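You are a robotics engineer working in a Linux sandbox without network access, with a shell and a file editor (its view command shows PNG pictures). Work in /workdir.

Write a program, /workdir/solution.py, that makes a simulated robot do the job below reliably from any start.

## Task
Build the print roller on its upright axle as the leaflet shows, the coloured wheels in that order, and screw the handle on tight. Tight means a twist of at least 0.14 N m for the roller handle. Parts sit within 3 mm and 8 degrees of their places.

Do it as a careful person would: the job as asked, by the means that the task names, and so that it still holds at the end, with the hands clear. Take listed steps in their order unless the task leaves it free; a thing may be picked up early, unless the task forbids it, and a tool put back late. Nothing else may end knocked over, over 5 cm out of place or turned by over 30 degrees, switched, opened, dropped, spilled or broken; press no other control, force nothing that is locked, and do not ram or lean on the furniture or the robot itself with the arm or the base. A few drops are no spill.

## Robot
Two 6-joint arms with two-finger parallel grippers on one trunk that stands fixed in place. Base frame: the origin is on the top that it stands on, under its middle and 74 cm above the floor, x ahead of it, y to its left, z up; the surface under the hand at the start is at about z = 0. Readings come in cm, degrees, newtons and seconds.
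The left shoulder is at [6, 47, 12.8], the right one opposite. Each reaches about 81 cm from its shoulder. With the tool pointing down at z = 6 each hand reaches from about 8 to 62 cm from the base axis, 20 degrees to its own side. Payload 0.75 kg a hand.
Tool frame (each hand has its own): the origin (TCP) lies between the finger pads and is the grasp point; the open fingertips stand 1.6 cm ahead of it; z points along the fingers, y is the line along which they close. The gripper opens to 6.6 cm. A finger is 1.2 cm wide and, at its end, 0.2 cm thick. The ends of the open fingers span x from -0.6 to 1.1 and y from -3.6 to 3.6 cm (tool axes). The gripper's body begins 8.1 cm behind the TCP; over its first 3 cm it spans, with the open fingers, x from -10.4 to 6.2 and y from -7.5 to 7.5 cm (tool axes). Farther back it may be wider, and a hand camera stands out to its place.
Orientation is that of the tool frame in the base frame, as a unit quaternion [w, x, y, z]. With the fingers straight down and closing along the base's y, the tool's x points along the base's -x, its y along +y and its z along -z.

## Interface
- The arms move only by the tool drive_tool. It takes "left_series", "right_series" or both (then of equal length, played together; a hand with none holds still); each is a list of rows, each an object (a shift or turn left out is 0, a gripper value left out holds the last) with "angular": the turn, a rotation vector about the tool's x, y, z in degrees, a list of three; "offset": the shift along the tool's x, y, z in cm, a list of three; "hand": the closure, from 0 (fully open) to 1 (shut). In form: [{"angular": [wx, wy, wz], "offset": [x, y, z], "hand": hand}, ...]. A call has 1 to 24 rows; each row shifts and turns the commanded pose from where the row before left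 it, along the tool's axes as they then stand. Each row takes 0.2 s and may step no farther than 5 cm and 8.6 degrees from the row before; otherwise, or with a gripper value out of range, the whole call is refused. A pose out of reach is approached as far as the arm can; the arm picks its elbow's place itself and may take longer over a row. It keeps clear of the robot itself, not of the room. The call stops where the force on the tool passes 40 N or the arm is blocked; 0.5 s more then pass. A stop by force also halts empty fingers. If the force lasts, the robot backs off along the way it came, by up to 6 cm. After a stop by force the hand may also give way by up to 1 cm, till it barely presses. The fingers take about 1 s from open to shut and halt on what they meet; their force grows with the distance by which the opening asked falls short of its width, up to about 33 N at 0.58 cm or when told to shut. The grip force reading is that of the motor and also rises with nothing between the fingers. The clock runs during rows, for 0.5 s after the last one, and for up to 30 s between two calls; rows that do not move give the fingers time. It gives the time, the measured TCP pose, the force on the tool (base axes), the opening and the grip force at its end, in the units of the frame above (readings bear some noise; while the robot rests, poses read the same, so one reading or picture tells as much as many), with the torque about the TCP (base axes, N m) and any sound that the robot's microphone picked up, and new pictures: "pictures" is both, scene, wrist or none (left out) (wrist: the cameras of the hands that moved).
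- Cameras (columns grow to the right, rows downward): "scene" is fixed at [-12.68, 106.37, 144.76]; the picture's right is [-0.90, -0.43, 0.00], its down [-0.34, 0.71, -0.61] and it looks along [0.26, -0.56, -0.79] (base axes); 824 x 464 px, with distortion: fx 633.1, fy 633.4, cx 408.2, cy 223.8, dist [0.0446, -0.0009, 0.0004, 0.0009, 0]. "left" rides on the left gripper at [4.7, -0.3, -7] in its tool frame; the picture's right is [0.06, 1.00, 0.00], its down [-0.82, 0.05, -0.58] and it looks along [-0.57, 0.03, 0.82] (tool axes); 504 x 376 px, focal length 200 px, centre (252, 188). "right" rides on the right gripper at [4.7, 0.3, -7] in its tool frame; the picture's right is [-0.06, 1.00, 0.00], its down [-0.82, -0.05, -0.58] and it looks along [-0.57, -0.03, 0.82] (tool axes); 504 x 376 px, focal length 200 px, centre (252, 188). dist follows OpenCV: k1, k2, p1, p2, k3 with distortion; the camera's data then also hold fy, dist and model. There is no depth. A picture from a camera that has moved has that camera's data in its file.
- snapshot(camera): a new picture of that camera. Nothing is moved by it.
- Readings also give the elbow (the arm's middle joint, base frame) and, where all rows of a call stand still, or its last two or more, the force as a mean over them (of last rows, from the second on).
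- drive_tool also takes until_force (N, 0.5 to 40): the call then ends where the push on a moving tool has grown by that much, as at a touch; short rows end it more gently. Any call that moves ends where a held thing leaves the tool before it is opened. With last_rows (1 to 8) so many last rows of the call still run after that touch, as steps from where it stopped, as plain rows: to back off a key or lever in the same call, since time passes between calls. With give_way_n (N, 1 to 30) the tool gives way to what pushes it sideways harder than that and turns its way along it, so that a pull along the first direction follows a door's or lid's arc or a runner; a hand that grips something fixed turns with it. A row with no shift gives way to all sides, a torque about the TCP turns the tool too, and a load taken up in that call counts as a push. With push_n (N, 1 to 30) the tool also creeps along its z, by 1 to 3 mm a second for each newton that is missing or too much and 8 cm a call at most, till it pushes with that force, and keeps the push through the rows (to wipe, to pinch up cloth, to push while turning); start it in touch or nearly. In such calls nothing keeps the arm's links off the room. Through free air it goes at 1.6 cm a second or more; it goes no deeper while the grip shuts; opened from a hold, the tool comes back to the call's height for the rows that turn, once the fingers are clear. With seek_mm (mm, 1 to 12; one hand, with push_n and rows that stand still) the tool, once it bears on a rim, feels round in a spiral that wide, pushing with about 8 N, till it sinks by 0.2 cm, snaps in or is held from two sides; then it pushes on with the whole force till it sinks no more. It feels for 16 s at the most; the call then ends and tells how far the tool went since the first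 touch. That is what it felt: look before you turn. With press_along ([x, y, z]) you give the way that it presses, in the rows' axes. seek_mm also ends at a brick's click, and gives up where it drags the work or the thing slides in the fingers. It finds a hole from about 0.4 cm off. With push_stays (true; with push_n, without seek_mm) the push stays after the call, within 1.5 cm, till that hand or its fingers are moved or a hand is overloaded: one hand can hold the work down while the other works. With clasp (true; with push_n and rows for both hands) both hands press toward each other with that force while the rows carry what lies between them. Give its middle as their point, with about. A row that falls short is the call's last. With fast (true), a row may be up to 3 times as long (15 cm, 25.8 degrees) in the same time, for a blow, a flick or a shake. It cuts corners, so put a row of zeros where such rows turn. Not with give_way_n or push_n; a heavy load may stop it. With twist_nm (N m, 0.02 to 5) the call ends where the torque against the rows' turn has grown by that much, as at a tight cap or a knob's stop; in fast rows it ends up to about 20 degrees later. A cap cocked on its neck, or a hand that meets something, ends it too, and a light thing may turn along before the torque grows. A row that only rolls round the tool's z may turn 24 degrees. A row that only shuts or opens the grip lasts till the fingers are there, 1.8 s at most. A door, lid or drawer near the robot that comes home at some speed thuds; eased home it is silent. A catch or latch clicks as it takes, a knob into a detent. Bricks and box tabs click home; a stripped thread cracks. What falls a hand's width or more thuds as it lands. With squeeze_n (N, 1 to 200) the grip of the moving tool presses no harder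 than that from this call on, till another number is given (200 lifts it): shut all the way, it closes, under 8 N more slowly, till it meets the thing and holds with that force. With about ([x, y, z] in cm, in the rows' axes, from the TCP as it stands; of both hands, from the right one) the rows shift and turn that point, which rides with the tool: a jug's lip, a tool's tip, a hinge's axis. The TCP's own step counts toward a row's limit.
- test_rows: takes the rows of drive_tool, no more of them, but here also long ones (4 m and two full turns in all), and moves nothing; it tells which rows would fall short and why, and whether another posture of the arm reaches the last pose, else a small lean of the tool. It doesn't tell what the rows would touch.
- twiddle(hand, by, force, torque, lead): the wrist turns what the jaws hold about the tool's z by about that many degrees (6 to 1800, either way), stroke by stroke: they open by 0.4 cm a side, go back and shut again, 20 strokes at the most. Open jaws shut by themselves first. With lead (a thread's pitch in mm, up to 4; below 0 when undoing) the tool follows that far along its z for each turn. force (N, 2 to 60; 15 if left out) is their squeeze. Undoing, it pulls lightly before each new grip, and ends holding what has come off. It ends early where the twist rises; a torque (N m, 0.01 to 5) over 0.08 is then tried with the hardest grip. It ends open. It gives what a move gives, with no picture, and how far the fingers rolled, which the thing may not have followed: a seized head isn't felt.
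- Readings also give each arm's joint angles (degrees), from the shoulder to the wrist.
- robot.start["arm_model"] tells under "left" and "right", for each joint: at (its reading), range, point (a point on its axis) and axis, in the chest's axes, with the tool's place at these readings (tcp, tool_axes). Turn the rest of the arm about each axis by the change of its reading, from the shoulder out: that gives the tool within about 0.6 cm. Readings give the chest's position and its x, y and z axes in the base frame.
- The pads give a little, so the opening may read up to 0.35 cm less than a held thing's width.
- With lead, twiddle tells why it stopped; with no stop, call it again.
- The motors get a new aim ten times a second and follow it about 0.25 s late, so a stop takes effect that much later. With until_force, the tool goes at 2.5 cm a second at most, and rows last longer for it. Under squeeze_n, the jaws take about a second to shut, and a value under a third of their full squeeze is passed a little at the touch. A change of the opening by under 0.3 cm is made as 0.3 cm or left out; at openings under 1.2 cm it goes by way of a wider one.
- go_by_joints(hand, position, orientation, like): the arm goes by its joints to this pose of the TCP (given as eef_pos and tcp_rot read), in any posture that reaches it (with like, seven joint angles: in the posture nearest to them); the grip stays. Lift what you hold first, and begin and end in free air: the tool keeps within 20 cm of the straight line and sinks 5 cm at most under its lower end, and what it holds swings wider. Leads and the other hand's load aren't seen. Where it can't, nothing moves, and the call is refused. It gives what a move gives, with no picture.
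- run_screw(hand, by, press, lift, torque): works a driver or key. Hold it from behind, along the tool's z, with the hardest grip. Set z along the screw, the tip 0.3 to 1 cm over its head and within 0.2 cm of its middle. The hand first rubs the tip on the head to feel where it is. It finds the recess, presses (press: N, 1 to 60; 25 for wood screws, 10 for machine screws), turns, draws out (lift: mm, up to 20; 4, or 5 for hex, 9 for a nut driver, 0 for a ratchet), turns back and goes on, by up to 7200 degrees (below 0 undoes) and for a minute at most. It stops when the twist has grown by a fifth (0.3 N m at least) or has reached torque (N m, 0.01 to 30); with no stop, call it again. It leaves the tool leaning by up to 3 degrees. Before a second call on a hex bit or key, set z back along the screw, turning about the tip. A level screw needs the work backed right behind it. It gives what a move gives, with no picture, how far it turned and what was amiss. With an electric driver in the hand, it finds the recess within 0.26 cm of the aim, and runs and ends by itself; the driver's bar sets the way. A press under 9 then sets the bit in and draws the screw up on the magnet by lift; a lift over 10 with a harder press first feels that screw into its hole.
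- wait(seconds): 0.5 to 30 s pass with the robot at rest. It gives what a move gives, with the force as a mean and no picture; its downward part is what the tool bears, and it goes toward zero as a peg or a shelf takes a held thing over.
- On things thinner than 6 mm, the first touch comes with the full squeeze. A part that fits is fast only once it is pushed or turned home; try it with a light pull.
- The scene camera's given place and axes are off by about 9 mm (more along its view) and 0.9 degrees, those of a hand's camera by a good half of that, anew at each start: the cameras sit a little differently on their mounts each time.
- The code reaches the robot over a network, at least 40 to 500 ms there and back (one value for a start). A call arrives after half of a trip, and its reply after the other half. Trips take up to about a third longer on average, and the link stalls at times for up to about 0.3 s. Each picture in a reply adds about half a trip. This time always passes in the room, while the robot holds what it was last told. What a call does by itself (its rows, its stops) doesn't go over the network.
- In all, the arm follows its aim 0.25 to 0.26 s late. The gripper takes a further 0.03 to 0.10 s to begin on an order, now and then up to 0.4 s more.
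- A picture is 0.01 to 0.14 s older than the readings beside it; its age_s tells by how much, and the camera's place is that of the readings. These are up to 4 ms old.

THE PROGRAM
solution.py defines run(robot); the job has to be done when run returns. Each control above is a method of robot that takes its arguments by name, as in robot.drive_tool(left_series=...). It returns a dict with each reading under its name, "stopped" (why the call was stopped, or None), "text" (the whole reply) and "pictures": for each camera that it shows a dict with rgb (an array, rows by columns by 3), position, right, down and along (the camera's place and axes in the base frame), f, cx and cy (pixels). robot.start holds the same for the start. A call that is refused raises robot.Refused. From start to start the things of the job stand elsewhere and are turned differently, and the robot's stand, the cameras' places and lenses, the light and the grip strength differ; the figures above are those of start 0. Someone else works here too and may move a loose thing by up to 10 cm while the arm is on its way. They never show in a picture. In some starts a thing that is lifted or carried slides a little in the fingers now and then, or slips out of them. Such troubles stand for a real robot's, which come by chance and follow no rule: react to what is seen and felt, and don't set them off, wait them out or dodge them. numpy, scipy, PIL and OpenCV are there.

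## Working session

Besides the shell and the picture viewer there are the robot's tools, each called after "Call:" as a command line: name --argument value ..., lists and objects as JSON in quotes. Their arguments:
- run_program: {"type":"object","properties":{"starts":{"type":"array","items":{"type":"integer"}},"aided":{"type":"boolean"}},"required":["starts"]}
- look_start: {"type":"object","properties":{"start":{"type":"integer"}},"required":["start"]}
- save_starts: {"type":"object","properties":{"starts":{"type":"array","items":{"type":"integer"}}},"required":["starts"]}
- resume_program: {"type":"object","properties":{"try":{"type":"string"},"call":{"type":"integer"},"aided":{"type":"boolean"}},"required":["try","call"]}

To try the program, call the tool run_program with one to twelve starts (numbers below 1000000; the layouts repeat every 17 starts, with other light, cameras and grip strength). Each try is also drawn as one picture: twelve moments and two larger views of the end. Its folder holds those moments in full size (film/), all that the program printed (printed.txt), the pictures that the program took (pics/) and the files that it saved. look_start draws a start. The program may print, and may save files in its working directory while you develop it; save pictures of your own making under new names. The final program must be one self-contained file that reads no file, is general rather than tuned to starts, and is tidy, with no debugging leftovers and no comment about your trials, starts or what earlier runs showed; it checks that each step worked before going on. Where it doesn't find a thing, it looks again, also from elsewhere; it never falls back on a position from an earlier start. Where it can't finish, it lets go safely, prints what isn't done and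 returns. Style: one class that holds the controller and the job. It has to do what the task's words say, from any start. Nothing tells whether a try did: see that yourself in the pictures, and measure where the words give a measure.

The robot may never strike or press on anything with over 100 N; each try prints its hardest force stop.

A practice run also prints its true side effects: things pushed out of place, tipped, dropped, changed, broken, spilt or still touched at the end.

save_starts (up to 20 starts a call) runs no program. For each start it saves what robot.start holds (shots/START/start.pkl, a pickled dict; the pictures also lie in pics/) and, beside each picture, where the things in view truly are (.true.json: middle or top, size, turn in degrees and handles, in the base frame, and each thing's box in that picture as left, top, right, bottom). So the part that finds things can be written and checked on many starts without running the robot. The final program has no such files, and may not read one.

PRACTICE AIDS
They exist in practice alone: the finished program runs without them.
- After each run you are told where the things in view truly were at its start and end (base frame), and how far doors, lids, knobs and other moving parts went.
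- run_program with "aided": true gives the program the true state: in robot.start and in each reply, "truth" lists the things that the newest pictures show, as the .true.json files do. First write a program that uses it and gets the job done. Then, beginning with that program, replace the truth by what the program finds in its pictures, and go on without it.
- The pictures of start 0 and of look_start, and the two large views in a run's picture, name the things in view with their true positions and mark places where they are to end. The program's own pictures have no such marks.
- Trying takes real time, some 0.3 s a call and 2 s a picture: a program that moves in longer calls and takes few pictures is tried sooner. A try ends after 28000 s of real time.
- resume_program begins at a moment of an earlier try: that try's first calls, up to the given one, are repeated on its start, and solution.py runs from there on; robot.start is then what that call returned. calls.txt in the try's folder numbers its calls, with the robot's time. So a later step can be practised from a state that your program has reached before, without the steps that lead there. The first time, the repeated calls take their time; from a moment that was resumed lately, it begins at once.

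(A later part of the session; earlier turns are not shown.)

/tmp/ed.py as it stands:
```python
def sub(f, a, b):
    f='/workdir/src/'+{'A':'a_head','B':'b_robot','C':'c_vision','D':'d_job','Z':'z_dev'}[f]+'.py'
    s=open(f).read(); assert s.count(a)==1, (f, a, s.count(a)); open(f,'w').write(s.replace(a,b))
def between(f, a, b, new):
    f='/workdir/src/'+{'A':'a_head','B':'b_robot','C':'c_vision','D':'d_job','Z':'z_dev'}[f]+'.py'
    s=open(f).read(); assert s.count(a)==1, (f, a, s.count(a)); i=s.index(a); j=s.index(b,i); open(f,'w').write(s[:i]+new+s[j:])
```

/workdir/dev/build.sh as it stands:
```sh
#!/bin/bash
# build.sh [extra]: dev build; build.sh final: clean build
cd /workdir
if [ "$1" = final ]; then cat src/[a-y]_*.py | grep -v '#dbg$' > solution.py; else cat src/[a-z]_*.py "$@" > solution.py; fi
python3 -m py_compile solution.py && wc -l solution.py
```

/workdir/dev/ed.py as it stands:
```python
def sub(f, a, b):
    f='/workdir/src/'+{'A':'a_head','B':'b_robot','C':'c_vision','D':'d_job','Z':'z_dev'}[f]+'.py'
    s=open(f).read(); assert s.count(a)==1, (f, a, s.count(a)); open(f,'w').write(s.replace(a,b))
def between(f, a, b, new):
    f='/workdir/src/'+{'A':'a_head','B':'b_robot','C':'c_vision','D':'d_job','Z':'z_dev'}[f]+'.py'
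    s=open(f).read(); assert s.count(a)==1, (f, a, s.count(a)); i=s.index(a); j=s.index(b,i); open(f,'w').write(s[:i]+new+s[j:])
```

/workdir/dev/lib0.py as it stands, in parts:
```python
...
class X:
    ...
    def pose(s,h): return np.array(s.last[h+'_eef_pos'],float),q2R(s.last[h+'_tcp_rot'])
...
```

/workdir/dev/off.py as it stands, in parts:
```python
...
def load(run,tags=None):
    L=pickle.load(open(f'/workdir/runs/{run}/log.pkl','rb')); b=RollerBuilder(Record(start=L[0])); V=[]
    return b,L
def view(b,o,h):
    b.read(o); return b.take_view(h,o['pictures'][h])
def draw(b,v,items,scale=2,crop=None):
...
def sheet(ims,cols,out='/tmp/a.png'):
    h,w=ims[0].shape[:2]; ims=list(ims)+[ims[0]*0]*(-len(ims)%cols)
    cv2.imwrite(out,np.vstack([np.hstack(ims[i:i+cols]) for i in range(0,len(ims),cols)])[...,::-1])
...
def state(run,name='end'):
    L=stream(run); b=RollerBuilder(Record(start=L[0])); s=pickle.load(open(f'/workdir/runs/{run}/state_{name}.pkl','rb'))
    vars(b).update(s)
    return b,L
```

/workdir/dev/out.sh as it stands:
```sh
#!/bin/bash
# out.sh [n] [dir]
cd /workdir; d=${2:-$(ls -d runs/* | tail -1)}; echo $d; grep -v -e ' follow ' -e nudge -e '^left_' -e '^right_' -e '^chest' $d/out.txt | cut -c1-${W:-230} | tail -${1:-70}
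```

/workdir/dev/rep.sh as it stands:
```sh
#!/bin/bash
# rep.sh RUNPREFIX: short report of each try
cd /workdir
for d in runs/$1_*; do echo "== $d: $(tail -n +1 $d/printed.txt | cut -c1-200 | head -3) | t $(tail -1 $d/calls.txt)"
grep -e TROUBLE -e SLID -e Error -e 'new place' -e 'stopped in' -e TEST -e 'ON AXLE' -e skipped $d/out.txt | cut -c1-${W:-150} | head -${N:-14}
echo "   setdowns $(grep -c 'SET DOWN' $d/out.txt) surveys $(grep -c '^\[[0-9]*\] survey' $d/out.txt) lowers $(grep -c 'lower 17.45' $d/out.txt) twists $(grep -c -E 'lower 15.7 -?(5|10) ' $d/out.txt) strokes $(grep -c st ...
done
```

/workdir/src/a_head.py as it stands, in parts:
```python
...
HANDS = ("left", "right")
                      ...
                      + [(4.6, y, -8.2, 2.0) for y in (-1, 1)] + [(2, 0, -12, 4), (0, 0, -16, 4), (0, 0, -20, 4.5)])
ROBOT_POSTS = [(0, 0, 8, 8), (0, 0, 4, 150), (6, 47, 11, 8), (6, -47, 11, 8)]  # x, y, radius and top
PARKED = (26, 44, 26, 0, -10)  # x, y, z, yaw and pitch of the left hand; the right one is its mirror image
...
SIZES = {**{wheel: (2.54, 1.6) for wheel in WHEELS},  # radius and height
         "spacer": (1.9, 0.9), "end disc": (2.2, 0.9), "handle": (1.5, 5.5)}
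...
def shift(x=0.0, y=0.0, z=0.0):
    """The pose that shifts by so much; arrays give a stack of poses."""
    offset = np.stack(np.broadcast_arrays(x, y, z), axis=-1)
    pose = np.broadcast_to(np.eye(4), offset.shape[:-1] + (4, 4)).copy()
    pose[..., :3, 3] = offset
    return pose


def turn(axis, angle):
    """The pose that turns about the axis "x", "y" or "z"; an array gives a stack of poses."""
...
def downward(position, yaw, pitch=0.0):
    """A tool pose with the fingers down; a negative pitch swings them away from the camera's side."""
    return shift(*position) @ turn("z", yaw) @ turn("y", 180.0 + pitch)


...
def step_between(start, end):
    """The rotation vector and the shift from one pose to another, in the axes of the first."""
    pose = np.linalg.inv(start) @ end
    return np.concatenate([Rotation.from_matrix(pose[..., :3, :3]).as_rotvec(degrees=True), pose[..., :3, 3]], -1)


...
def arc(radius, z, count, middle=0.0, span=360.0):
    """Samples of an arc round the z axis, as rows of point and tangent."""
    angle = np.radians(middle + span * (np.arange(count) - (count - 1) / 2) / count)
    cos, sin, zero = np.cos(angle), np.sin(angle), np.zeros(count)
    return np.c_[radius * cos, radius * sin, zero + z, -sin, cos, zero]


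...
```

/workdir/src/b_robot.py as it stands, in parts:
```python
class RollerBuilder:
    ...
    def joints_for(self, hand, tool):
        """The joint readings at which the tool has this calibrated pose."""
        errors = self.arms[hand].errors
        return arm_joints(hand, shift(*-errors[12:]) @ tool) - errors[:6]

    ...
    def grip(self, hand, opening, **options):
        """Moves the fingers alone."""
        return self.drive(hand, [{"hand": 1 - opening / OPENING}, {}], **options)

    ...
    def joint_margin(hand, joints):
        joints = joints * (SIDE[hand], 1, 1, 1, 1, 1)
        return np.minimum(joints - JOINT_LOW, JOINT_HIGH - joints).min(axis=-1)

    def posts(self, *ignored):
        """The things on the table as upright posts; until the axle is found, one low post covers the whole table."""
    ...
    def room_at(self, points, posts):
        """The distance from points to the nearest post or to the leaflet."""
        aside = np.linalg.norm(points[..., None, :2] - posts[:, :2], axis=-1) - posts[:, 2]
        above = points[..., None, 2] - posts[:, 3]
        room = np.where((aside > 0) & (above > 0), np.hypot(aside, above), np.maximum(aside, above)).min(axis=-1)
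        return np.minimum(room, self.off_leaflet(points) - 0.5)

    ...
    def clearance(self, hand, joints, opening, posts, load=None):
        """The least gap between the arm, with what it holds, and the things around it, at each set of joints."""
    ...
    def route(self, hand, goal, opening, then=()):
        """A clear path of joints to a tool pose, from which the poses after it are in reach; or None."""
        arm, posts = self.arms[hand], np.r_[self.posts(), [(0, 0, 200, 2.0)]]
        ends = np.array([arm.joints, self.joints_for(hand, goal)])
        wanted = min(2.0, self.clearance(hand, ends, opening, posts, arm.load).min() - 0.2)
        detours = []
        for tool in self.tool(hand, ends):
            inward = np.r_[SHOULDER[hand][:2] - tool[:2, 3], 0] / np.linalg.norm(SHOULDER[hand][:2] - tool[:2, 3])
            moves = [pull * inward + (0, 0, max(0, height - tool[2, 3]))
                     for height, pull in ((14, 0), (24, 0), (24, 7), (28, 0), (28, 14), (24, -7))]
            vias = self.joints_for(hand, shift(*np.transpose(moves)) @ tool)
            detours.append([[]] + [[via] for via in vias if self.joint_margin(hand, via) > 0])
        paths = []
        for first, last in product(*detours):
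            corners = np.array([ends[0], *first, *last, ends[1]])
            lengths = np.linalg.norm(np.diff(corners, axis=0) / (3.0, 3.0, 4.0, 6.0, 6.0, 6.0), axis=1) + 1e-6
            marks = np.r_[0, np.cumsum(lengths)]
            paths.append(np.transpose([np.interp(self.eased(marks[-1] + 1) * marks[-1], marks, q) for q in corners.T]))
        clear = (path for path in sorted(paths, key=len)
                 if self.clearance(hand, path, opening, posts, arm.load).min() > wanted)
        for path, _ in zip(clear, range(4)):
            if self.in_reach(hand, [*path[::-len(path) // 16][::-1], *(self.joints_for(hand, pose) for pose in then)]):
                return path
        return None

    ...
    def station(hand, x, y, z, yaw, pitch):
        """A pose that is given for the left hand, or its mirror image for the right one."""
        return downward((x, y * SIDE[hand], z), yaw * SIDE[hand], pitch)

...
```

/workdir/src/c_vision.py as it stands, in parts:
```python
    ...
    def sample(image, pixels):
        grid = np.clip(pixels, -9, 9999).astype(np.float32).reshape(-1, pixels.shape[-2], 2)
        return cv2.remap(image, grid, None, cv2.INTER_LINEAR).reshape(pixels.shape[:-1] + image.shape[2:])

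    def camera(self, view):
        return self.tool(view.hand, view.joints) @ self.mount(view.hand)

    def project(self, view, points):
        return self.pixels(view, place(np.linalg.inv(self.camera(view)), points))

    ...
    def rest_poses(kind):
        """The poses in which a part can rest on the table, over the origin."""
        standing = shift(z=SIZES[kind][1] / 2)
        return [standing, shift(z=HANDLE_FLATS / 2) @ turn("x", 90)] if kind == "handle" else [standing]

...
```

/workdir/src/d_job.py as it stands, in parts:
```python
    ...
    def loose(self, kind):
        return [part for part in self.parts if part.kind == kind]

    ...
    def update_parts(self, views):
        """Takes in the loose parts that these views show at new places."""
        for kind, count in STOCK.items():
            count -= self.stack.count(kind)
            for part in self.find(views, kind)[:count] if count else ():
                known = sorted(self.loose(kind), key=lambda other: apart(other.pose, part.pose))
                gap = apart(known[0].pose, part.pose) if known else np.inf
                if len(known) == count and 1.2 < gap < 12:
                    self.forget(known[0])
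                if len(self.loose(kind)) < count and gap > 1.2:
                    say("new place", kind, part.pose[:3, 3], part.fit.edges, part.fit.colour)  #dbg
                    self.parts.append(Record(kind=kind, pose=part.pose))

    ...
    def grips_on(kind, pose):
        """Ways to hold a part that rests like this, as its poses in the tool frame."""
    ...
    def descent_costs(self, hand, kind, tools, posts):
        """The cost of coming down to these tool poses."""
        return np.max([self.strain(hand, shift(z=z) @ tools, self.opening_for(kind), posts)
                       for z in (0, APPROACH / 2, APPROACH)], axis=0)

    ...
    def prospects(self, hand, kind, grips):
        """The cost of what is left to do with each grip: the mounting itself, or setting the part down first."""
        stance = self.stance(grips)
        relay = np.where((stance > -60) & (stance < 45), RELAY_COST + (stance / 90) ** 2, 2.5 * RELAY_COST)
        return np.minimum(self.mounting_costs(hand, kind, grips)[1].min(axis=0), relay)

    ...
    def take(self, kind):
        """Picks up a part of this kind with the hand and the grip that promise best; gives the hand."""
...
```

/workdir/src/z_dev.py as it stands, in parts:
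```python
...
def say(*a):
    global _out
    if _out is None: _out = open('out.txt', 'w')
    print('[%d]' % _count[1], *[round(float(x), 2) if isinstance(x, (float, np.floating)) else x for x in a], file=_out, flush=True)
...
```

Call:
run_program --starts '[1,3,4,5]'

```text
start 1: the program ran to its end; ended at 812 s after 382 calls; force stops 0; side effects: none; picture: runs/016_start1/film.png
truly, at the start (base frame, cm): dot print wheel middle [21.2, -12.4, 0.8], turned 91.0 degrees; spacer middle [16.9, 25.9, 0.5], turned -165.0 degrees; leaf print wheel middle [21.5, 4.7, 0.8], turned -64.0 degrees; spacer middle [19.3, 15.9, 0.5], turned -74.0 degrees; bar print wheel middle [42.1, -4.6, 0.8], turned 40.0 degrees; spacer middle [44.4, 15.4, 0.5], turned 174.0 degrees; diamond print wheel middle [41.8, 32.7, 0.8], turned -151.0 degrees; end disc middle [44.7, -20.9, 0.5], turned -62.0 degrees; roller handle middle [36.2, -16.5, 1.3], turned -145.0 degrees; roller axle middle [31.0, 8.0, 9.6], turned -90.0 degrees
truly, at the end (base frame, cm): dot print wheel middle [31.0, 8.0, 7.9], turned 175.0 degrees; leaf print wheel middle [31.0, 8.0, 10.4], turned -6.0 degrees; bar print wheel middle [31.0, 8.0, 12.9], turned 86.0 degrees; diamond print wheel middle [31.0, 8.0, 15.3], turned 174.0 degrees; end disc middle [31.0, 8.0, 16.6], turned 84.0 degrees; roller handle middle [31.0, 8.0, 19.9], turned 87.0 degrees; roller axle middle [31.0, 8.0, 9.6], turned -94.0 degrees; leaflet middle [61.9, 31.1, 13.3], turned -94.0 degrees
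The roller is built and its handle is tight.

start 3: the program ran to its end; ended at 833 s after 340 calls; force stops 0; side effects: none; picture: runs/016_start3/film.png
truly, at the start (base frame, cm): dot print wheel middle [11.1, 11.4, 0.8], turned 85.0 degrees; spacer middle [36.6, 27.4, 0.5], turned -165.0 degrees; leaf print wheel middle [4.8, 31.2, 0.8], turned -138.0 degrees; spacer middle [26.4, 28.6, 0.5], turned 43.0 degrees; bar print wheel middle [22.8, -4.6, 0.8], turned -6.0 degrees; spacer middle [40.8, 15.0, 0.5], turned -156.0 degrees; diamond print wheel middle [32.5, 16.2, 0.8], turned -45.0 degrees; end disc middle [37.7, 5.9, 0.5], turned 10.0 degrees; roller handle middle [24.6, -26.5, 1.3], turned 0.0 degrees; roller axle middle [26.0, 8.0, 9.6], turned -90.0 degrees; leaflet middle [58.3, 31.1, 13.3], turned -100.0 degrees
truly, at the end (base frame, cm): dot print wheel middle [26.0, 8.0, 7.9], turned 176.0 degrees; spacer middle [26.0, 8.0, 9.1], turned 176.0 degrees; leaf print wheel middle [26.0, 8.0, 10.4], turned -7.0 degrees; spacer middle [26.0, 8.0, 11.6], turned -5.0 degrees; bar print wheel middle [26.0, 8.0, 12.9], turned -3.0 degrees; spacer middle [26.0, 8.0, 14.1], turned -95.0 degrees; diamond print wheel middle [26.0, 8.0, 15.3], turned 174.0 degrees; end disc middle [26.0, 8.0, 16.6], turned -4.0 degrees; roller handle middle [26.0, 8.0, 19.9], turned 86.0 degrees; leaflet middle [58.3, 31.1, 13.3], turned -100.0 degrees; roller axle middle [26.0, 8.0, 9.6], turned -94.0 degrees
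The roller is built and its handle is tight.

start 4: the program ran to its end; ended at 812 s after 365 calls; force stops 0; side effects: none; picture: runs/016_start4/film.png
truly, at the start (base frame, cm): dot print wheel middle [24.8, -28.0, 0.8], turned 70.0 degrees; spacer middle [19.6, 27.2, 0.5], turned -158.0 degrees; leaf print wheel middle [25.9, 16.3, 0.8], turned 74.0 degrees; spacer middle [44.2, 10.3, 0.5], turned -10.0 degrees; bar print wheel middle [12.9, 5.7, 0.8], turned -133.0 degrees; spacer middle [27.9, 32.1, 0.5], turned 132.0 degrees; diamond print wheel middle [31.3, -5.3, 0.8], turned -66.0 degrees; end disc middle [25.8, -19.9, 0.5], turned -107.0 degrees; roller handle middle [20.3, -3.8, 1.3], turned 82.0 degrees; roller axle middle [26.0, 8.0, 9.6], turned -90.0 degrees; leaflet middle [59.8, 21.8, 13.3], turned -86.0 degrees
truly, at the end (base frame, cm): dot print wheel middle [26.0, 8.0, 7.9], turned -94.0 degrees; leaf print wheel middle [26.0, 8.0, 10.4], turned -6.0 degrees; bar print wheel middle [26.0, 8.0, 12.9], turned -95.0 degrees; diamond print wheel middle [26.0, 8.0, 15.3], turned -95.0 degrees; end disc middle [26.0, 8.0, 16.6], turned 176.0 degrees; roller handle middle [26.0, 8.0, 19.9], turned -36.0 degrees; roller axle middle [26.0, 8.0, 9.6], turned -94.0 degrees; leaflet middle [59.8, 21.8, 13.3], turned -86.0 degrees
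The roller is built and its handle is tight.

start 5: the program ran to its end; ended at 775 s after 359 calls; force stops 0; side effects: none; picture: runs/016_start5/film.png
truly, at the start (base frame, cm): dot print wheel middle [25.5, 18.8, 0.8], turned 5.0 degrees; spacer middle [31.4, 48.3, 0.5], turned 171.0 degrees; leaf print wheel middle [34.6, 7.1, 0.8], turned -60.0 degrees; spacer middle [10.4, 30.0, 0.5], turned 167.0 degrees; bar print wheel middle [26.0, -6.5, 0.8], turned 59.0 degrees; spacer middle [30.1, 41.7, 0.5], turned 111.0 degrees; diamond print wheel middle [10.2, 4.4, 0.8], turned -82.0 degrees; end disc middle [10.0, -30.6, 0.5], turned 56.0 degrees; roller handle middle [44.6, -14.2, 1.3], turned -19.0 degrees; roller axle middle [21.0, 8.0, 9.6], turned -90.0 degrees; leaflet middle [52.1, 30.1, 13.3], turned -95.0 degrees
truly, at the end (base frame, cm): dot print wheel middle [21.0, 8.0, 7.9], turned -94.0 degrees; spacer middle [21.0, 8.0, 11.6], turned -4.0 degrees; leaf print wheel middle [21.0, 8.0, 10.4], turned 176.0 degrees; bar print wheel middle [21.0, 8.0, 12.9], turned 85.0 degrees; diamond print wheel middle [21.0, 8.0, 15.3], turned -95.0 degrees; end disc middle [21.0, 8.0, 16.6], turned -5.0 degrees; roller handle middle [21.0, 8.0, 19.9], turned -38.0 degrees; leaflet middle [52.1, 30.1, 13.3], turned -95.0 degrees; roller axle middle [21.0, 8.0, 9.6], turned -93.0 degrees
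The roller is built and its handle is tight.
```

```bash
cd /workdir; dev/rep.sh 016; grep -h tighten runs/016_start3/out.txt | tail -5
```

```text
== runs/016_start1: The roller is built and its handle is tight. | t 382 811.7 s drive_tool
[61] TROUBLE the yellow wheel is not where it was
[70] new place yellow wheel [25.8  -4.48  0.8 ] 0.82 0.94
[78]   wide 0.64 0.94 0.88 [-0.73  2.76  0.77 -0.08 -0.02 -0.63] SLID
[78] TROUBLE the yellow wheel has moved in the fingers
[154]   wide 0.67 0.94 0.9 [-0.87  1.37 -6.79 -0.14 -0.19 -0.5 ] SLID
[211]   wide 0.59 0.94 0.88 [-1.58  1.12  0.08 -0.19 -0.48 -0.46] SLID
[364] stroke 112.84 [0.13, 0.0, -0.03] [0.9, -1.9, 3.0] 2.49 [-0.02 -0.09 21.58] stopped in row 23 (left hand): the torque grew by the amount asked; t
   setdowns 2 surveys 1 lowers 11 twists 2 strokes 5 [382] cpu 37.6
== runs/016_start3: The roller is built and its handle is tight. | t 340 833.1 s drive_tool
[142] TROUBLE the green wheel is not seen on the stack
[145] ON AXLE green wheel 0.66 0.82 1.0 [ 0.    0.   -9.06 -0.03 -0.   -0.07]
[322] stroke 107.5 [0.13, 0.12, -0.01] [-0.9, 0.1, 1.3] 2.47 [-0.05 -0.08 21.64] stopped in row 23 (left hand): the torque grew by the amount asked; t
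   setdowns 1 surveys 2 lowers 9 twists 0 strokes 5 [340] cpu 45.62
== runs/016_start4: The roller is built and its handle is tight. | t 365 811.8 s drive_tool
[346] stroke 109.81 [-0.11, -0.12, -0.02] [-1.2, 1.9, 0.1] 2.48 [ 0.12 -0.06 21.75] stopped in row 23 (left hand): the torque grew by the amount asked
   setdowns 2 surveys 1 lowers 13 twists 0 strokes 5 [365] cpu 39.53
== runs/016_start5: The roller is built and its handle is tight. | t 359 774.9 s drive_tool
[81] TROUBLE the spacer has moved in the fingers
[170] TROUBLE there is no way to take the purple wheel
[173] new place purple wheel [10.44  4.52  0.8 ] 0.79 0.94
[173] TROUBLE there is no way to take the purple wheel
[176] new place purple wheel [10.38  4.47  0.8 ] 0.8 0.94
[176] TROUBLE there is no way to take the purple wheel
[179] new place purple wheel [10.38  4.52  0.8 ] 0.79 0.94
[179] TROUBLE there is no way to take the purple wheel
[182] new place purple wheel [10.38  4.49  0.8 ] 0.78 0.94
[182] TROUBLE there is no way to take the purple wheel
[185] new place purple wheel [10.43  4.51  0.8 ] 0.8 0.94
[185] new place end disc [ 10.23 -31.7    0.45] 0.48 0.84
[185] TROUBLE there is no way to take the purple wheel
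[188] new place purple wheel [10.41  4.47  0.8 ] 0.8 0.94
   setdowns 1 surveys 1 lowers 11 twists 0 strokes 5 [359] cpu 46.53
[327]    tighten 116.29 0.23 2.47
[328]    tighten 117.99 0.26 2.47
[329]    tighten 120.26 0.27 2.47
[330]    tighten 122.09 0.28 2.47
[331]    tighten 123.63 0.4 2.47
```

View /workdir/runs/016_start3/film.png

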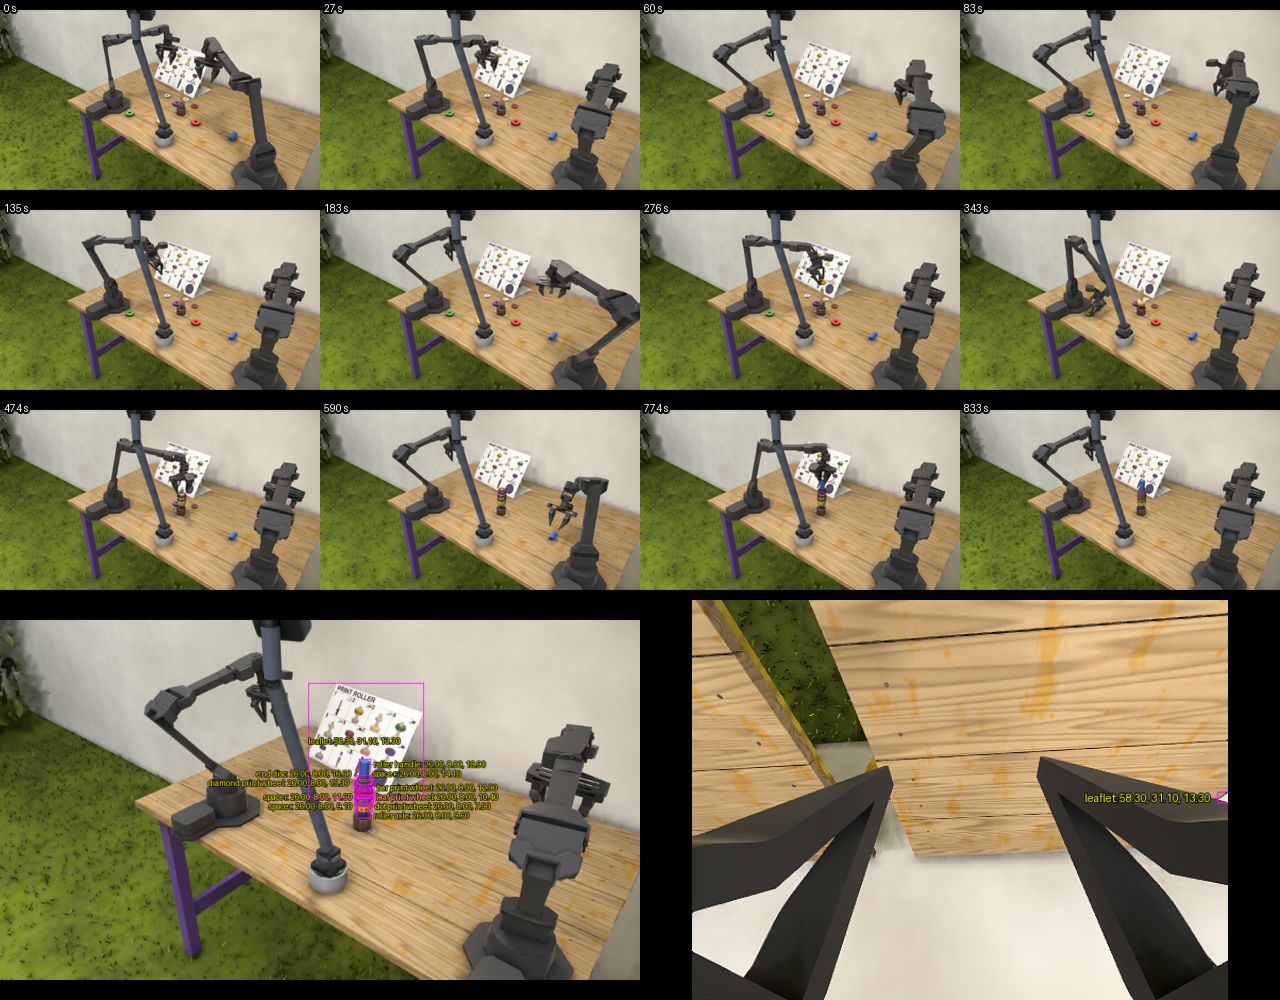

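```bash
cd /workdir; W=200 dev/out.sh 900 runs/016_start5 | awk '/^\[170\]/,/^\[21[0-9]\]/' | cut -c1-180 | tail -22; grep -e survey -e '] axle' -e shaft runs/016_*/out.txt | cut -c1-330; cat > /tmp/t.py <<'EOF'
import sys; sys.path.insert(0,'/workdir/dev')
from off import *
b,L=state('016_start5','axle')
part=b.loose('purple wheel')[0]; print(part.pose[:3,3], [ (p.kind,p.pose[:2,3]) for p in b.parts])
grips=b.grips_on(part.kind,part.pose); tools=part.pose@np.linalg.inv(grips)
for hand in HANDS:
    for z in (0,3,6):
        j=b.joints_for(hand,shift(z=z)@tools); m=b.joint_margin(hand,j); g=b.clearance(hand,j,6.6,b.posts(part))
        print(hand,z,(m>0).sum(),(g>.15).sum(),((m>0)&(g>.15)).sum(), g[m>0].max())
    print(np.sort(b.descent_costs(hand,part.kind,tools,b.posts(part)))[:5])
EOF
python3 /tmp/t.py
```

```text
[179] TROUBLE there is no way to take the purple wheel
[182] new place purple wheel [10.38  4.49  0.8 ] 0.78 0.94
[182] TROUBLE there is no way to take the purple wheel
[185] new place purple wheel [10.43  4.51  0.8 ] 0.8 0.94
[185] new place end disc [ 10.23 -31.7    0.45] 0.48 0.84
[185] TROUBLE there is no way to take the purple wheel
[188] new place purple wheel [10.41  4.47  0.8 ] 0.8 0.94
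[189] TAKE purple wheel [10.41  4.47  0.8 ] left cost 2.47 joints [-74.89  16.07 113.77 -30.75  39.3   65.25] pitch -22.0
[190] confirm purple wheel 0.66 0.94 1.0 moved [ 0.    0.    3.37 -0.06  0.01  0.  ]
[191] confirm purple wheel 0.63 0.94 1.0 moved [ 0.    0.    1.69  0.04 -0.    0.  ]
[193] gripped 5.17 [ 0.01 -0.04  0.09]
[194] load 0.57 0.94 0.87 change [-0.19  0.27  1.23 -0.09 -0.1  -0.12]
[194] mounting 0.32 -21.98 [ 0.25 -0.01  1.37]
[196] load 0.61 0.94 0.88 change [-0.04  0.22 -1.16 -0.07 -0.04 -0.07]
[197] lower 18.9 0.0 [ 0.    0.09 -0.09]
[199] load 0.61 0.94 0.89 change [-0.42  0.24  0.41 -0.02 -0.04 -0.04]
[200] lower 17.45 0.0 [-0.01  0.06 -0.12]
[201] lower 15.7 0 [-0.07  0.09 -0.1 ]
[202] lower 14.7 0 [-0.01  0.07 -0.02]
[204] SEATED purple wheel 0.6 0.87 1.0 [ 0.    0.    0.    0.04 -0.04  0.  ]
[208] TAKE end disc [ 10.23 -31.7    0.45] right cost 1.1 joints [  61.65   -6.4   146.6    13.52   58.57 -158.4 ] pitch -22.0
[210] confirm end disc 0.25 0.91 1.0 moved [  0.     0.   -21.24   0.2    0.7    0.  ]
runs/016_start1/out.txt:[37] survey 9 47 [-0.47  0.22  0.01  0.05 -0.39  0.67  0.07 -0.01 -0.02 -0.21 -0.1  -0.37 -0.18 -0.08  0.06] [ 0.35  0.09  0.13 -3.51  3.71  0.91  0.55  0.42  0.47 -0.01  0.21  0.27  0.18  0.08 -0.21]
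runs/016_start1/out.txt:[37] axle [30.61  7.75] 0.55 0.7 leaflet [51.99 30.89] 0.62 0.91 [1.61 0.   0.   0.   0.   2.32 0.   0.   0.   0.   2.61 0.   0.   0.   0.   2.11]
runs/016_start1/out.txt:[55] shaft 6 0.5 [30.65  7.61] 0.23 -0.5
runs/016_start3/out.txt:[36] survey 8 48 [ 0.64 -0.15 -0.06 -3.55 -0.53  0.72 -0.18 -0.01  0.02  0.01  0.47 -0.1   0.31  0.22 -0.03] [-0.4  -0.2   0.08  0.11 -0.94  1.09 -0.07 -0.25  0.12  0.01 -0.21  0.18 -0.31 -0.22 -0.11]
runs/016_start3/out.txt:[72] survey 9 75 [ 0.78 -0.18 -0.2  -3.6  -0.38  0.89 -0.12  0.06 -0.03 -0.    0.45 -0.08  0.38  0.16 -0.1 ] [-0.42 -0.06  0.21  0.   -1.14  0.97 -0.07 -0.28  0.13  0.01 -0.21  0.17 -0.38 -0.16  0.07]
runs/016_start3/out.txt:[72] axle [26.3   7.77] 0.61 0.72 leaflet [48.88 32.37] 0.64 0.89 [1.96 0.   0.   0.   0.   3.82 0.   0.   0.   0.   3.43 0.   0.   0.   0.   3.64]
runs/016_start3/out.txt:[87] shaft 5 0.54 [26.33  7.73] -1.86 -0.99
runs/016_start4/out.txt:[37] survey 9 52 [-0.11 -0.1  -0.21  0.46  0.08 -0.16  0.78 -0.34  0.11 -0.49 -0.29  0.88  0.03  0.13 -0.1 ] [ 0.12 -0.16  0.2  -0.37 -0.31  0.44 -0.    0.2   0.29  0.08  0.53 -0.72 -0.03 -0.13 -0.11]
runs/016_start4/out.txt:[37] axle [26.1  8.2] 0.56 0.64 leaflet [50.6  21.49] 0.69 0.93 [1.39 0.   0.   0.   0.   2.07 0.   0.   0.   0.   2.29 0.   0.   0.   0.   2.46]
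runs/016_start4/out.txt:[54] shaft 6 0.44 [26.09  7.96] -2.89 -1.61
runs/016_start5/out.txt:[36] survey 9 45 [-0.81  0.12  0.02  3.64 -1.17  3.39 -0.13  0.51  0.12 -0.08  0.35  0.04 -0.38 -0.14 -0.16] [ 0.43 -0.21  0.13 -1.53  1.15 -0.53  0.03 -0.64 -0.07  0.35  0.3   0.03  0.38  0.14  0.16]
runs/016_start5/out.txt:[36] axle [21.17  8.26] 0.58 0.68 leaflet [42.61 31.27] 0.69 0.91 [1.46 0.   0.   0.   0.   2.04 0.   0.   0.   0.   2.64 0.   0.   0.   0.   2.32]
runs/016_start5/out.txt:[51] shaft 5 0.43 [21.16  8.14] -7.15 -2.7
[10.48  4.46  0.8 ] [('yellow wheel', array([25.61, 18.98])), ('green wheel', array([34.73,  7.31])), ('red wheel', array([26.27, -6.31])), ('purple wheel', array([10.48,  4.46])), ('spacer', array([10.57, 30.07])), ('spacer', array([30.04, 41.84])), ('spacer', array([31.31, 48.46])), ('end disc', array([ 10.06, -30.45])), ('handle', array([ 44.86, -13.91]))]
left 0 33 8 4 0.614746783027039
left 3 33 19 10 1.2271810861909298
left 6 33 26 10 1.2271810861909298
[1.67 1.79 2.03 2.11  inf]
right 0 15 10 2 0.2766226263091647
right 3 15 18 2 1.0213054422798216
right 6 14 25 2 1.0809488156317526
[2.06 2.12  inf  inf  inf]
```

```bash
cd /workdir; cat > /tmp/t.py <<'EOF'
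import sys; sys.path.insert(0,'/workdir/dev')
from off import *
b,L=state('016_start5','end')
ims=[]
for o in L:
    for h in (o.get('pictures') or {}):
        if h in HANDS and 'left_eef_pos' in o:
            v=view(b,o,h); p=b.project(v,np.array([[0,0,3.],[0,0,12]]))
            d=np.linalg.norm(b.camera(v)[:2,3])
            if b.sample(v.free,p).min()>0 and d<42 and len(ims)<40:
                im=draw(b,v,[],2)[::-1,::-1].copy()
                for r,z,c in ((8,0,(255,0,0)),(8,8,(255,0,0)),(6,0,(0,255,0)),(4,14,(255,255,0)),(4,22,(255,255,0))):
                    for q in (b.project(v,arc(r,z,60)[:,:3])+.5)*2: cv2.circle(im,tuple(np.int32(np.clip(q,-99,9999)).tolist()),1,c,-1)
                ims.append((d,o['n'],im[::-1,::-1])); 
print([(round(d),n) for d,n,_ in ims])
ims.sort(key=lambda t:t[0]); sheet([cv2.resize(i[2],None,fx=.8,fy=.8) for i in ims[:4]],2)
EOF
python3 /tmp/t.py; python3 -c "
import pickle;s=pickle.load(open('/workdir/runs/016_start5/log.pkl','rb'));print([j['range'] for j in s['arm_model']['left']['joints']] if 'joints' in s['arm_model']['left'] else s['arm_model']['left'])"
```

```text
[(29, 60), (29, 69), (29, 81), (29, 92), (29, 104), (29, 114), (29, 126), (29, 135), (29, 173), (29, 176), (29, 179), (29, 182), (29, 185), (29, 188), (18, 190), (29, 196), (30, 204), (27, 220), (27, 228), (27, 234)]
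{'at': [50.27, 9.23, 0.0, 69.5, 0.05, 101.9, 50.27], 'range': [[-175.0, 175.0], [-104.0, 70.0], [0.0, 0.0], [2.0, 178.0], [-175.0, 175.0], [-105.0, 126.0], [-175.0, 175.0]], 'point': [[6.0, 47.0, -4.8], [6.0, 47.0, 0.0], [6.0, 47.0, 0.0], [12.83, 38.78, 28.66], [25.37, 23.7, 32.57], [31.64, 16.15, 34.52], [31.56, 16.24, 24.05]], 'axis': [[0.0, 0.0, -1.0], [0.7691, 0.6392, 0.0], [0.0, 0.0, 0.0], [0.7691, 0.6392, 0.0], [-0.6268, 0.7542, -0.1955], [0.7692, 0.639, -0.0009], [0.0076, -0.0078, 0.9999]], 'slides': [False, False, False, False, False, False, False], 'tcp': [31.49, 16.31, 14.55], 'tool_axes': [[-1.0, -0.0006, 0.0068], [-0.0006, 1.0, 0.0078], [-0.0068, 0.0078, -0.9999]]}
```

View /tmp/a.png

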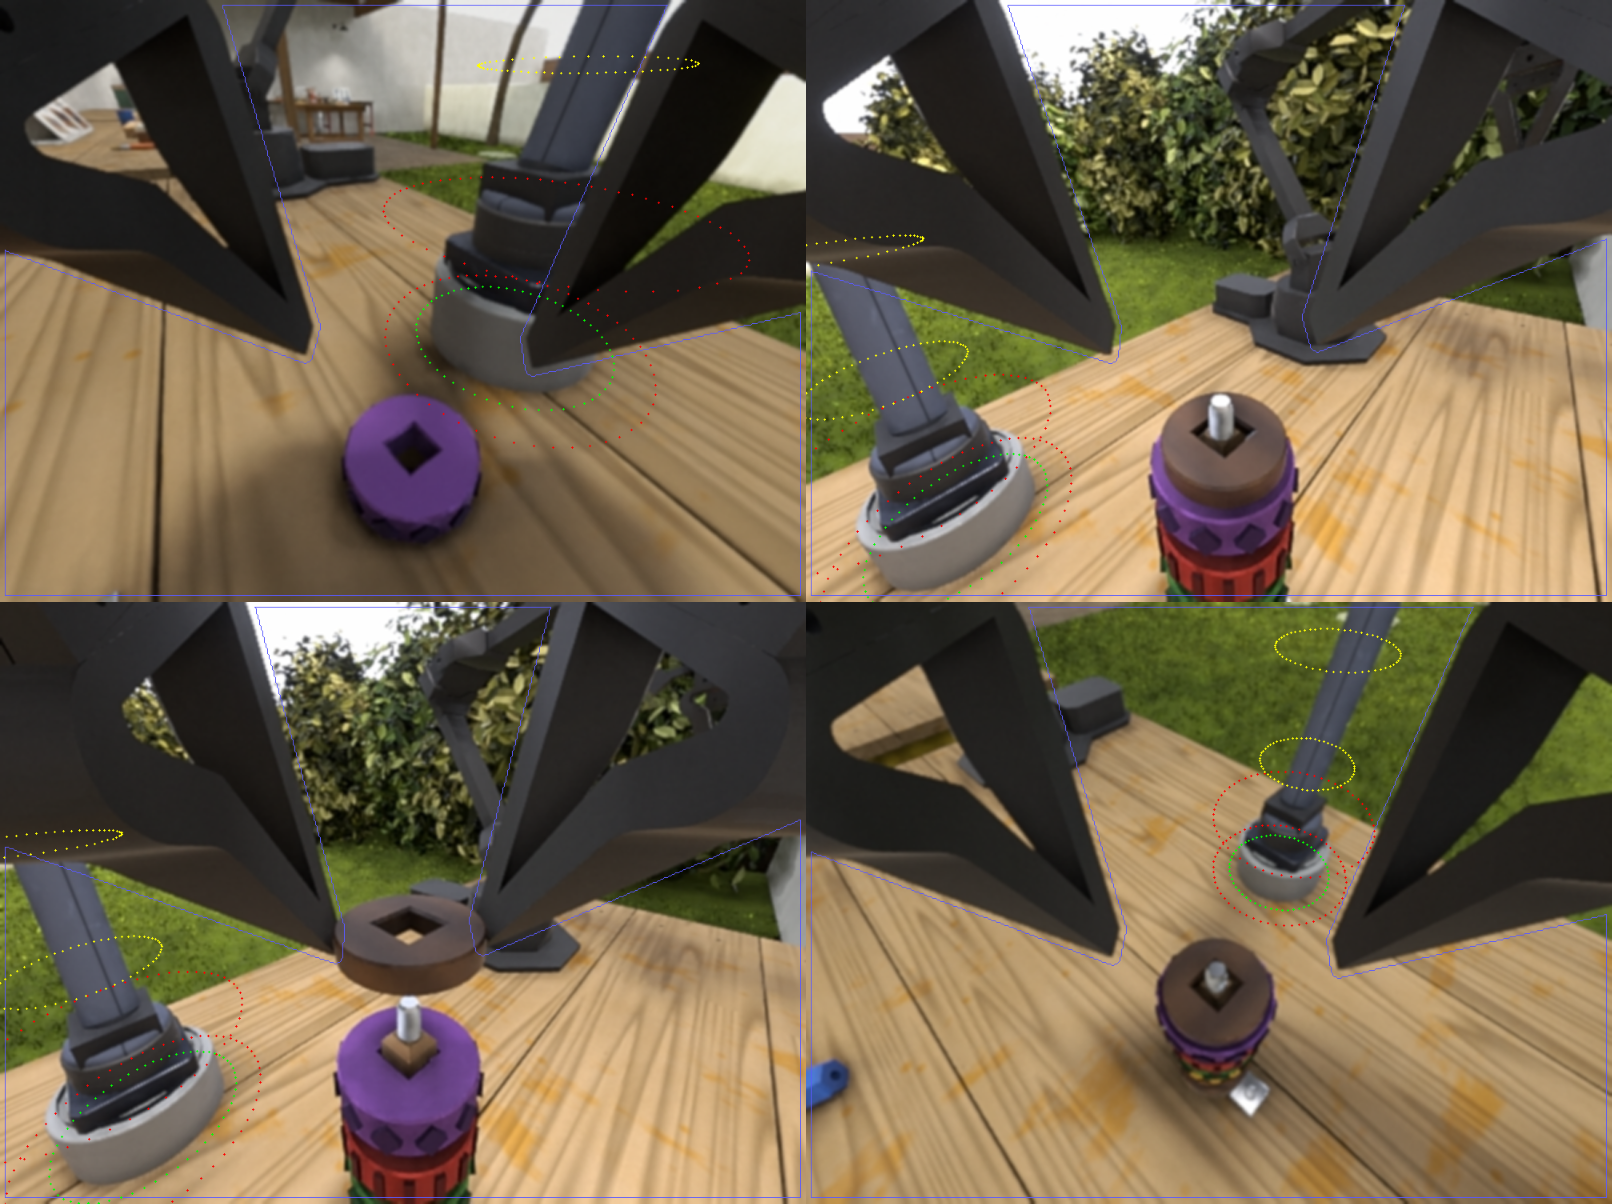

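```bash
cd /workdir; cat > /tmp/job.py <<'EOF'
def job(b):
    for hand in HANDS[:1]:
        for r,z in ((18,4),(25,20),(36,3),(36,22),(44,3)):
            for sign in (-1,1):
                w=sign*np.arange(30,140,5)
                tools=[downward((6+r*np.cos(np.radians(a)),47+r*np.sin(np.radians(a)),z),a) for a in w]
                poses=np.array([b.arms[hand].aim,*tools])
                rows=[{"angular": s[:3].tolist(), "offset": s[3:].tolist()} for s in step_between(poses[:-1], poses[1:])]
                say(r,z,sign,b.robot.test_rows(left_series=rows)['text'].replace('\n',' | ')[:420])
EOF
dev/build.sh /tmp/job.py
```

```text
1494 solution.py
```

Call:
run_program --starts '[5]'

```text
start 5: the program ran to its end; ended at 1 s after 10 calls; force stops 0; side effects: none; picture: runs/017_start5/film.png
truly, at the start (base frame, cm): dot print wheel middle [25.5, 18.8, 0.8], turned 5.0 degrees; spacer middle [31.4, 48.3, 0.5], turned 171.0 degrees; leaf print wheel middle [34.6, 7.1, 0.8], turned -60.0 degrees; spacer middle [10.4, 30.0, 0.5], turned 167.0 degrees; bar print wheel middle [26.0, -6.5, 0.8], turned 59.0 degrees; spacer middle [30.1, 41.7, 0.5], turned 111.0 degrees; diamond print wheel middle [10.2, 4.4, 0.8], turned -82.0 degrees; end disc middle [10.0, -30.6, 0.5], turned 56.0 degrees; roller handle middle [44.6, -14.2, 1.3], turned -19.0 degrees; roller axle middle [21.0, 8.0, 9.6], turned -90.0 degrees; leaflet middle [52.1, 30.1, 13.3], turned -95.0 degrees
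truly, at the end (base frame, cm): dot print wheel middle [25.5, 18.8, 0.8], turned 5.0 degrees; spacer middle [31.4, 48.3, 0.5], turned 171.0 degrees; leaf print wheel middle [34.6, 7.1, 0.8], turned -60.0 degrees; spacer middle [10.4, 30.0, 0.5], turned 167.0 degrees; bar print wheel middle [26.0, -6.5, 0.8], turned 59.0 degrees; spacer middle [30.1, 41.7, 0.5], turned 111.0 degrees; diamond print wheel middle [10.2, 4.4, 0.8], turned -82.0 degrees; end disc middle [10.0, -30.6, 0.5], turned 56.0 degrees; roller handle middle [44.6, -14.2, 1.3], turned -19.0 degrees; roller axle middle [21.0, 8.0, 9.6], turned -90.0 degrees; leaflet middle [52.1, 30.1, 13.3], turned -95.0 degrees
```

```bash
cd /workdir; W=420 dev/out.sh 12
```

```text
runs/017_start5
[1] 18 4 -1 left hand would fall short: row 11, 12, 13, 14, 15, 16, 17, 18, 19, 20, 21, 22 (row 11: the arm would meet the robot's body; short by 1.1 cm and 4.0 degrees; no clear posture reaches the last pose from here)
[2] 18 4 1 left hand would fall short: row 9, 10, 11, 12, 13, 14, 15, 16, 17, 18, 19, 20, 21, 22 (row 9: the arm would meet the robot's body; short by 1.5 cm and 5.0 degrees; no clear posture reaches the last pose from here)
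[3] 25 20 -1 left hand would fall short: row 11, 12, 13, 14, 15, 16, 17, 18, 19, 20, 21, 22 (row 11: the arm would meet the robot's body; short by 1.7 cm and 4.0 degrees; no clear posture reaches the last pose from here)
[4] 25 20 1 left hand would fall short: row 9, 10, 11, 12, 13, 14, 15, 16, 17, 18, 19, 20, 21, 22 (row 9: the arm would meet the robot's body; short by 2.3 cm and 5.0 degrees; no clear posture reaches the last pose from here)
[5] 36 3 -1 left hand would fall short: row 11, 12, 13, 14, 15, 16, 17, 18, 19, 20, 21, 22 (row 11: the arm would meet the robot's body; short by 2.1 cm and 3.0 degrees; no clear posture reaches the last pose from here)
[6] 36 3 1 left hand would fall short: row 9, 10, 11, 12, 13, 14, 15, 16, 17, 18, 19, 20, 21, 22 (row 9: the arm would meet the robot's body; short by 3.0 cm and 5.0 degrees; no clear posture reaches the last pose from here)
[7] 36 22 -1 left hand would fall short: row 11, 12, 13, 14, 15, 16, 17, 18, 19, 20, 21, 22 (row 11: the arm would meet the robot's body; short by 2.3 cm and 4.0 degrees; no clear posture reaches the last pose from here)
[8] 36 22 1 left hand would fall short: row 9, 10, 11, 12, 13, 14, 15, 16, 17, 18, 19, 20, 21, 22 (row 9: the arm would meet the robot's body; short by 3.2 cm and 5.0 degrees; no clear posture reaches the last pose from here)
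[9] 44 3 -1 left hand would fall short: row 11, 12, 13, 14, 15, 16, 17, 18, 19, 20, 21, 22 (row 11: the arm would meet the robot's body; short by 2.4 cm and 3.0 degrees; no clear posture reaches the last pose from here)
[10] 44 3 1 left hand would fall short: row 9, 10, 11, 12, 13, 14, 15, 16, 17, 18, 19, 20, 21, 22 (row 9: the arm would meet the robot's body; short by 3.5 cm and 5.0 degrees; no clear posture reaches the last pose from here)
[10] cpu 0.69
```

```bash
cd /workdir; python3 - <<'EOF'
import sys; sys.path.insert(0,'/workdir/dev')
from ed import *
sub('A','ROBOT_POSTS = [(0, 0, 8, 8), (0, 0, 4, 150), (6, 47, 11, 8), (6, -47, 11, 8)]  # x, y, radius and top',
 'ROBOT_POSTS = [(0, 0, 5.8, 5.5), (0, 0, 4.6, 11), (0, 0, 3.2, 150),  # x, y, radius and top\n               (6, 47, 11, 8), (6, -47, 11, 8)]')
sub('B','wanted = min(2.0, self.clearance(hand, ends, opening, posts, arm.load).min() - 0.2)',
 'gap = self.clearance(hand, ends, opening, posts, arm.load).min()\n        wanted = min(2.0, gap - 0.2, 0.75 * gap)')
sub('D','if len(known) == count and 1.2 < gap < 12:','if len(known) == count and 2.5 < gap < 12:')
sub('D','if len(self.loose(kind)) < count and gap > 1.2:','if len(self.loose(kind)) < count and gap > 2.5:')
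EOF
cat > dev/reach.py <<'EOF'
import sys; sys.path.insert(0,'/workdir/dev')
from off import *
b,L=state(sys.argv[1],'axle'); kind=sys.argv[2]
b.in_reach=lambda *a:True; b.locate=lambda k:None; b.find_bore=lambda p:None
rng=np.random.default_rng(0)
def park(h): b.arms[h].joints=b.joints_for(h,b.station(h,*PARKED)); b.arms[h].parked=True
b.park=park
for h in HANDS: park(h)
got=[]
b.pick=lambda hand,part,grip,path: got.append((hand,b.prospects(hand,kind,grip[None])[0]))
others=[p for p in b.parts if p.kind!=kind] if len(sys.argv)>3 else []
print('axle',b.axle.pose[:2,3],'leaflet',b.leaflet.pose[:2,3])
for x in range(62,-5,-4):
    row=''
    for y in range(64,-53,-4):
        rest=b.rest_poses(kind)[-1]
        b.parts=others
        if b.room_at(np.array([x,y,0.5]),b.posts())<SIZES[kind][0]+.1: row+=' #'; continue
        b.parts=others+[Record(kind=kind,pose=shift(x,y)@turn('z',rng.uniform(0,360))@rest)]
        try:
            b.take(kind); row+=' '+(got[-1][0][0].upper() if got[-1][1]<1.59 else got[-1][0][0])
        except Trouble: row+=' .'
    print('%3d'%x,row,flush=True)
EOF
(time python3 dev/reach.py 016_start5 'red wheel') > /tmp/r1.txt 2>&1 & (time python3 dev/reach.py 016_start5 'handle') > /tmp/r2.txt 2>&1; wait; cat /tmp/r1.txt /tmp/r2.txt
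```

```text
axle [21.16  8.14] leaflet [42.61 31.27]
 62  L L . # # # # # # # # # # # # . . R R R R R R R R R R R R R
 58  L L L # # # # # # # # # # # # R R R R R R R R R R R R R R R
 54  L L L # # # # # # # # # # # # R R R R R R R R R R R R R R R
 50  L L L # # # # # # # # # # # # R R R R R R R R R R R R R R R
 46  L L L # # # # # # # # # # # # R L L R R R R R R R R R R R R
 42  L L L # # # # # # # # # # # # L L L L R R R R R R R R R R R
 38  L L L L L L L L L L L L # # # L L L L L R R R R R R R R R R
 34  L L L L L L L L L L L L L L L L L L L L R R R R R R R R R R
 30  L L L L L L L L L L L L L L L L L L L L R R R R R R R R R R
 26  L L L L L L L L L L L L L # # # L L L R R R R R R R R R R R
 22  L L L L L L L L L L L L # # # # L L L R R R R R R R R R R R
 18  L L L # # # L L L L L L L # # # L L R R R R R R R R R # # #
 14  L L # # # # # # L L L L L # # . L L R R R R R R R # # # # #
 10  L # # # # # # # L L L L L L L L R R R R R R R R R # # # # #
  6  L # # # # # # # L L L L L L L # # # R R R R R R R # # # # #
  2  . # # # # # # # . L L L L L # # # # # R R R R R . # # # # #
 -2  . . # # # # # # . L L . . . # # # # # . . . . R . # # # # #

real	0m41.974s
user	0m35.549s
sys	0m5.086s
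axle [21.16  8.14] leaflet [42.61 31.27]
 62  l . . # # # # # # # # # # # # . r r . r . r r r r r r r r r
 58  l . l # # # # # # # # # # # # . . . . r r r r r r r r r r r
 54  l l . # # # # # # # # # # # # r . r . r r r r r r r r r r r
 50  l l l # # # # # # # # # # # # l r r r r r r r r r r r r r r
 46  l l l # # # # # # # # # # # # r l r r r r r r r r r r r r r
 42  l l l l # # # # # # # # # # r r l r r r r r r r r r r r r r
 38  l l l l l l l l l l l l . . l l r r r r r r r r r r r r r r
 34  l l l l l l l l l l l l l l l l r r r r r r r r r r r r r r
 30  l l l l l l l l l l l l l l l r l r r r r r r r r r r r r r
 26  l l l l l l l l l l l l l # # # l r l r r r r r r r r r r r
 22  l l l l l l l l l l l l l # # # r r r r r r r r r r r r . r
 18  l l l . # # l l l l l l l # # # l r r r r r r r r r . # # .
 14  . l # # # # # l l l l l l . . . r r r r . r r r . r # # # #
 10  . . # # # # # # . l . l . l . . . l r r r . r r . # # # # #
  6  l . # # # # # # . . . l . . l # # # r r r r . r . # # # # #
  2  . . # # # # # # . l . l . . . # # # . r . . r . . # # # # #
 -2  . . # # # # # . . . . l . . . # # # . . . . r . . . # # # #

real	0m18.030s
user	0m15.205s
sys	0m1.487s
```

```bash
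cd /workdir; dev/build.sh
```

```text
1487 solution.py
```

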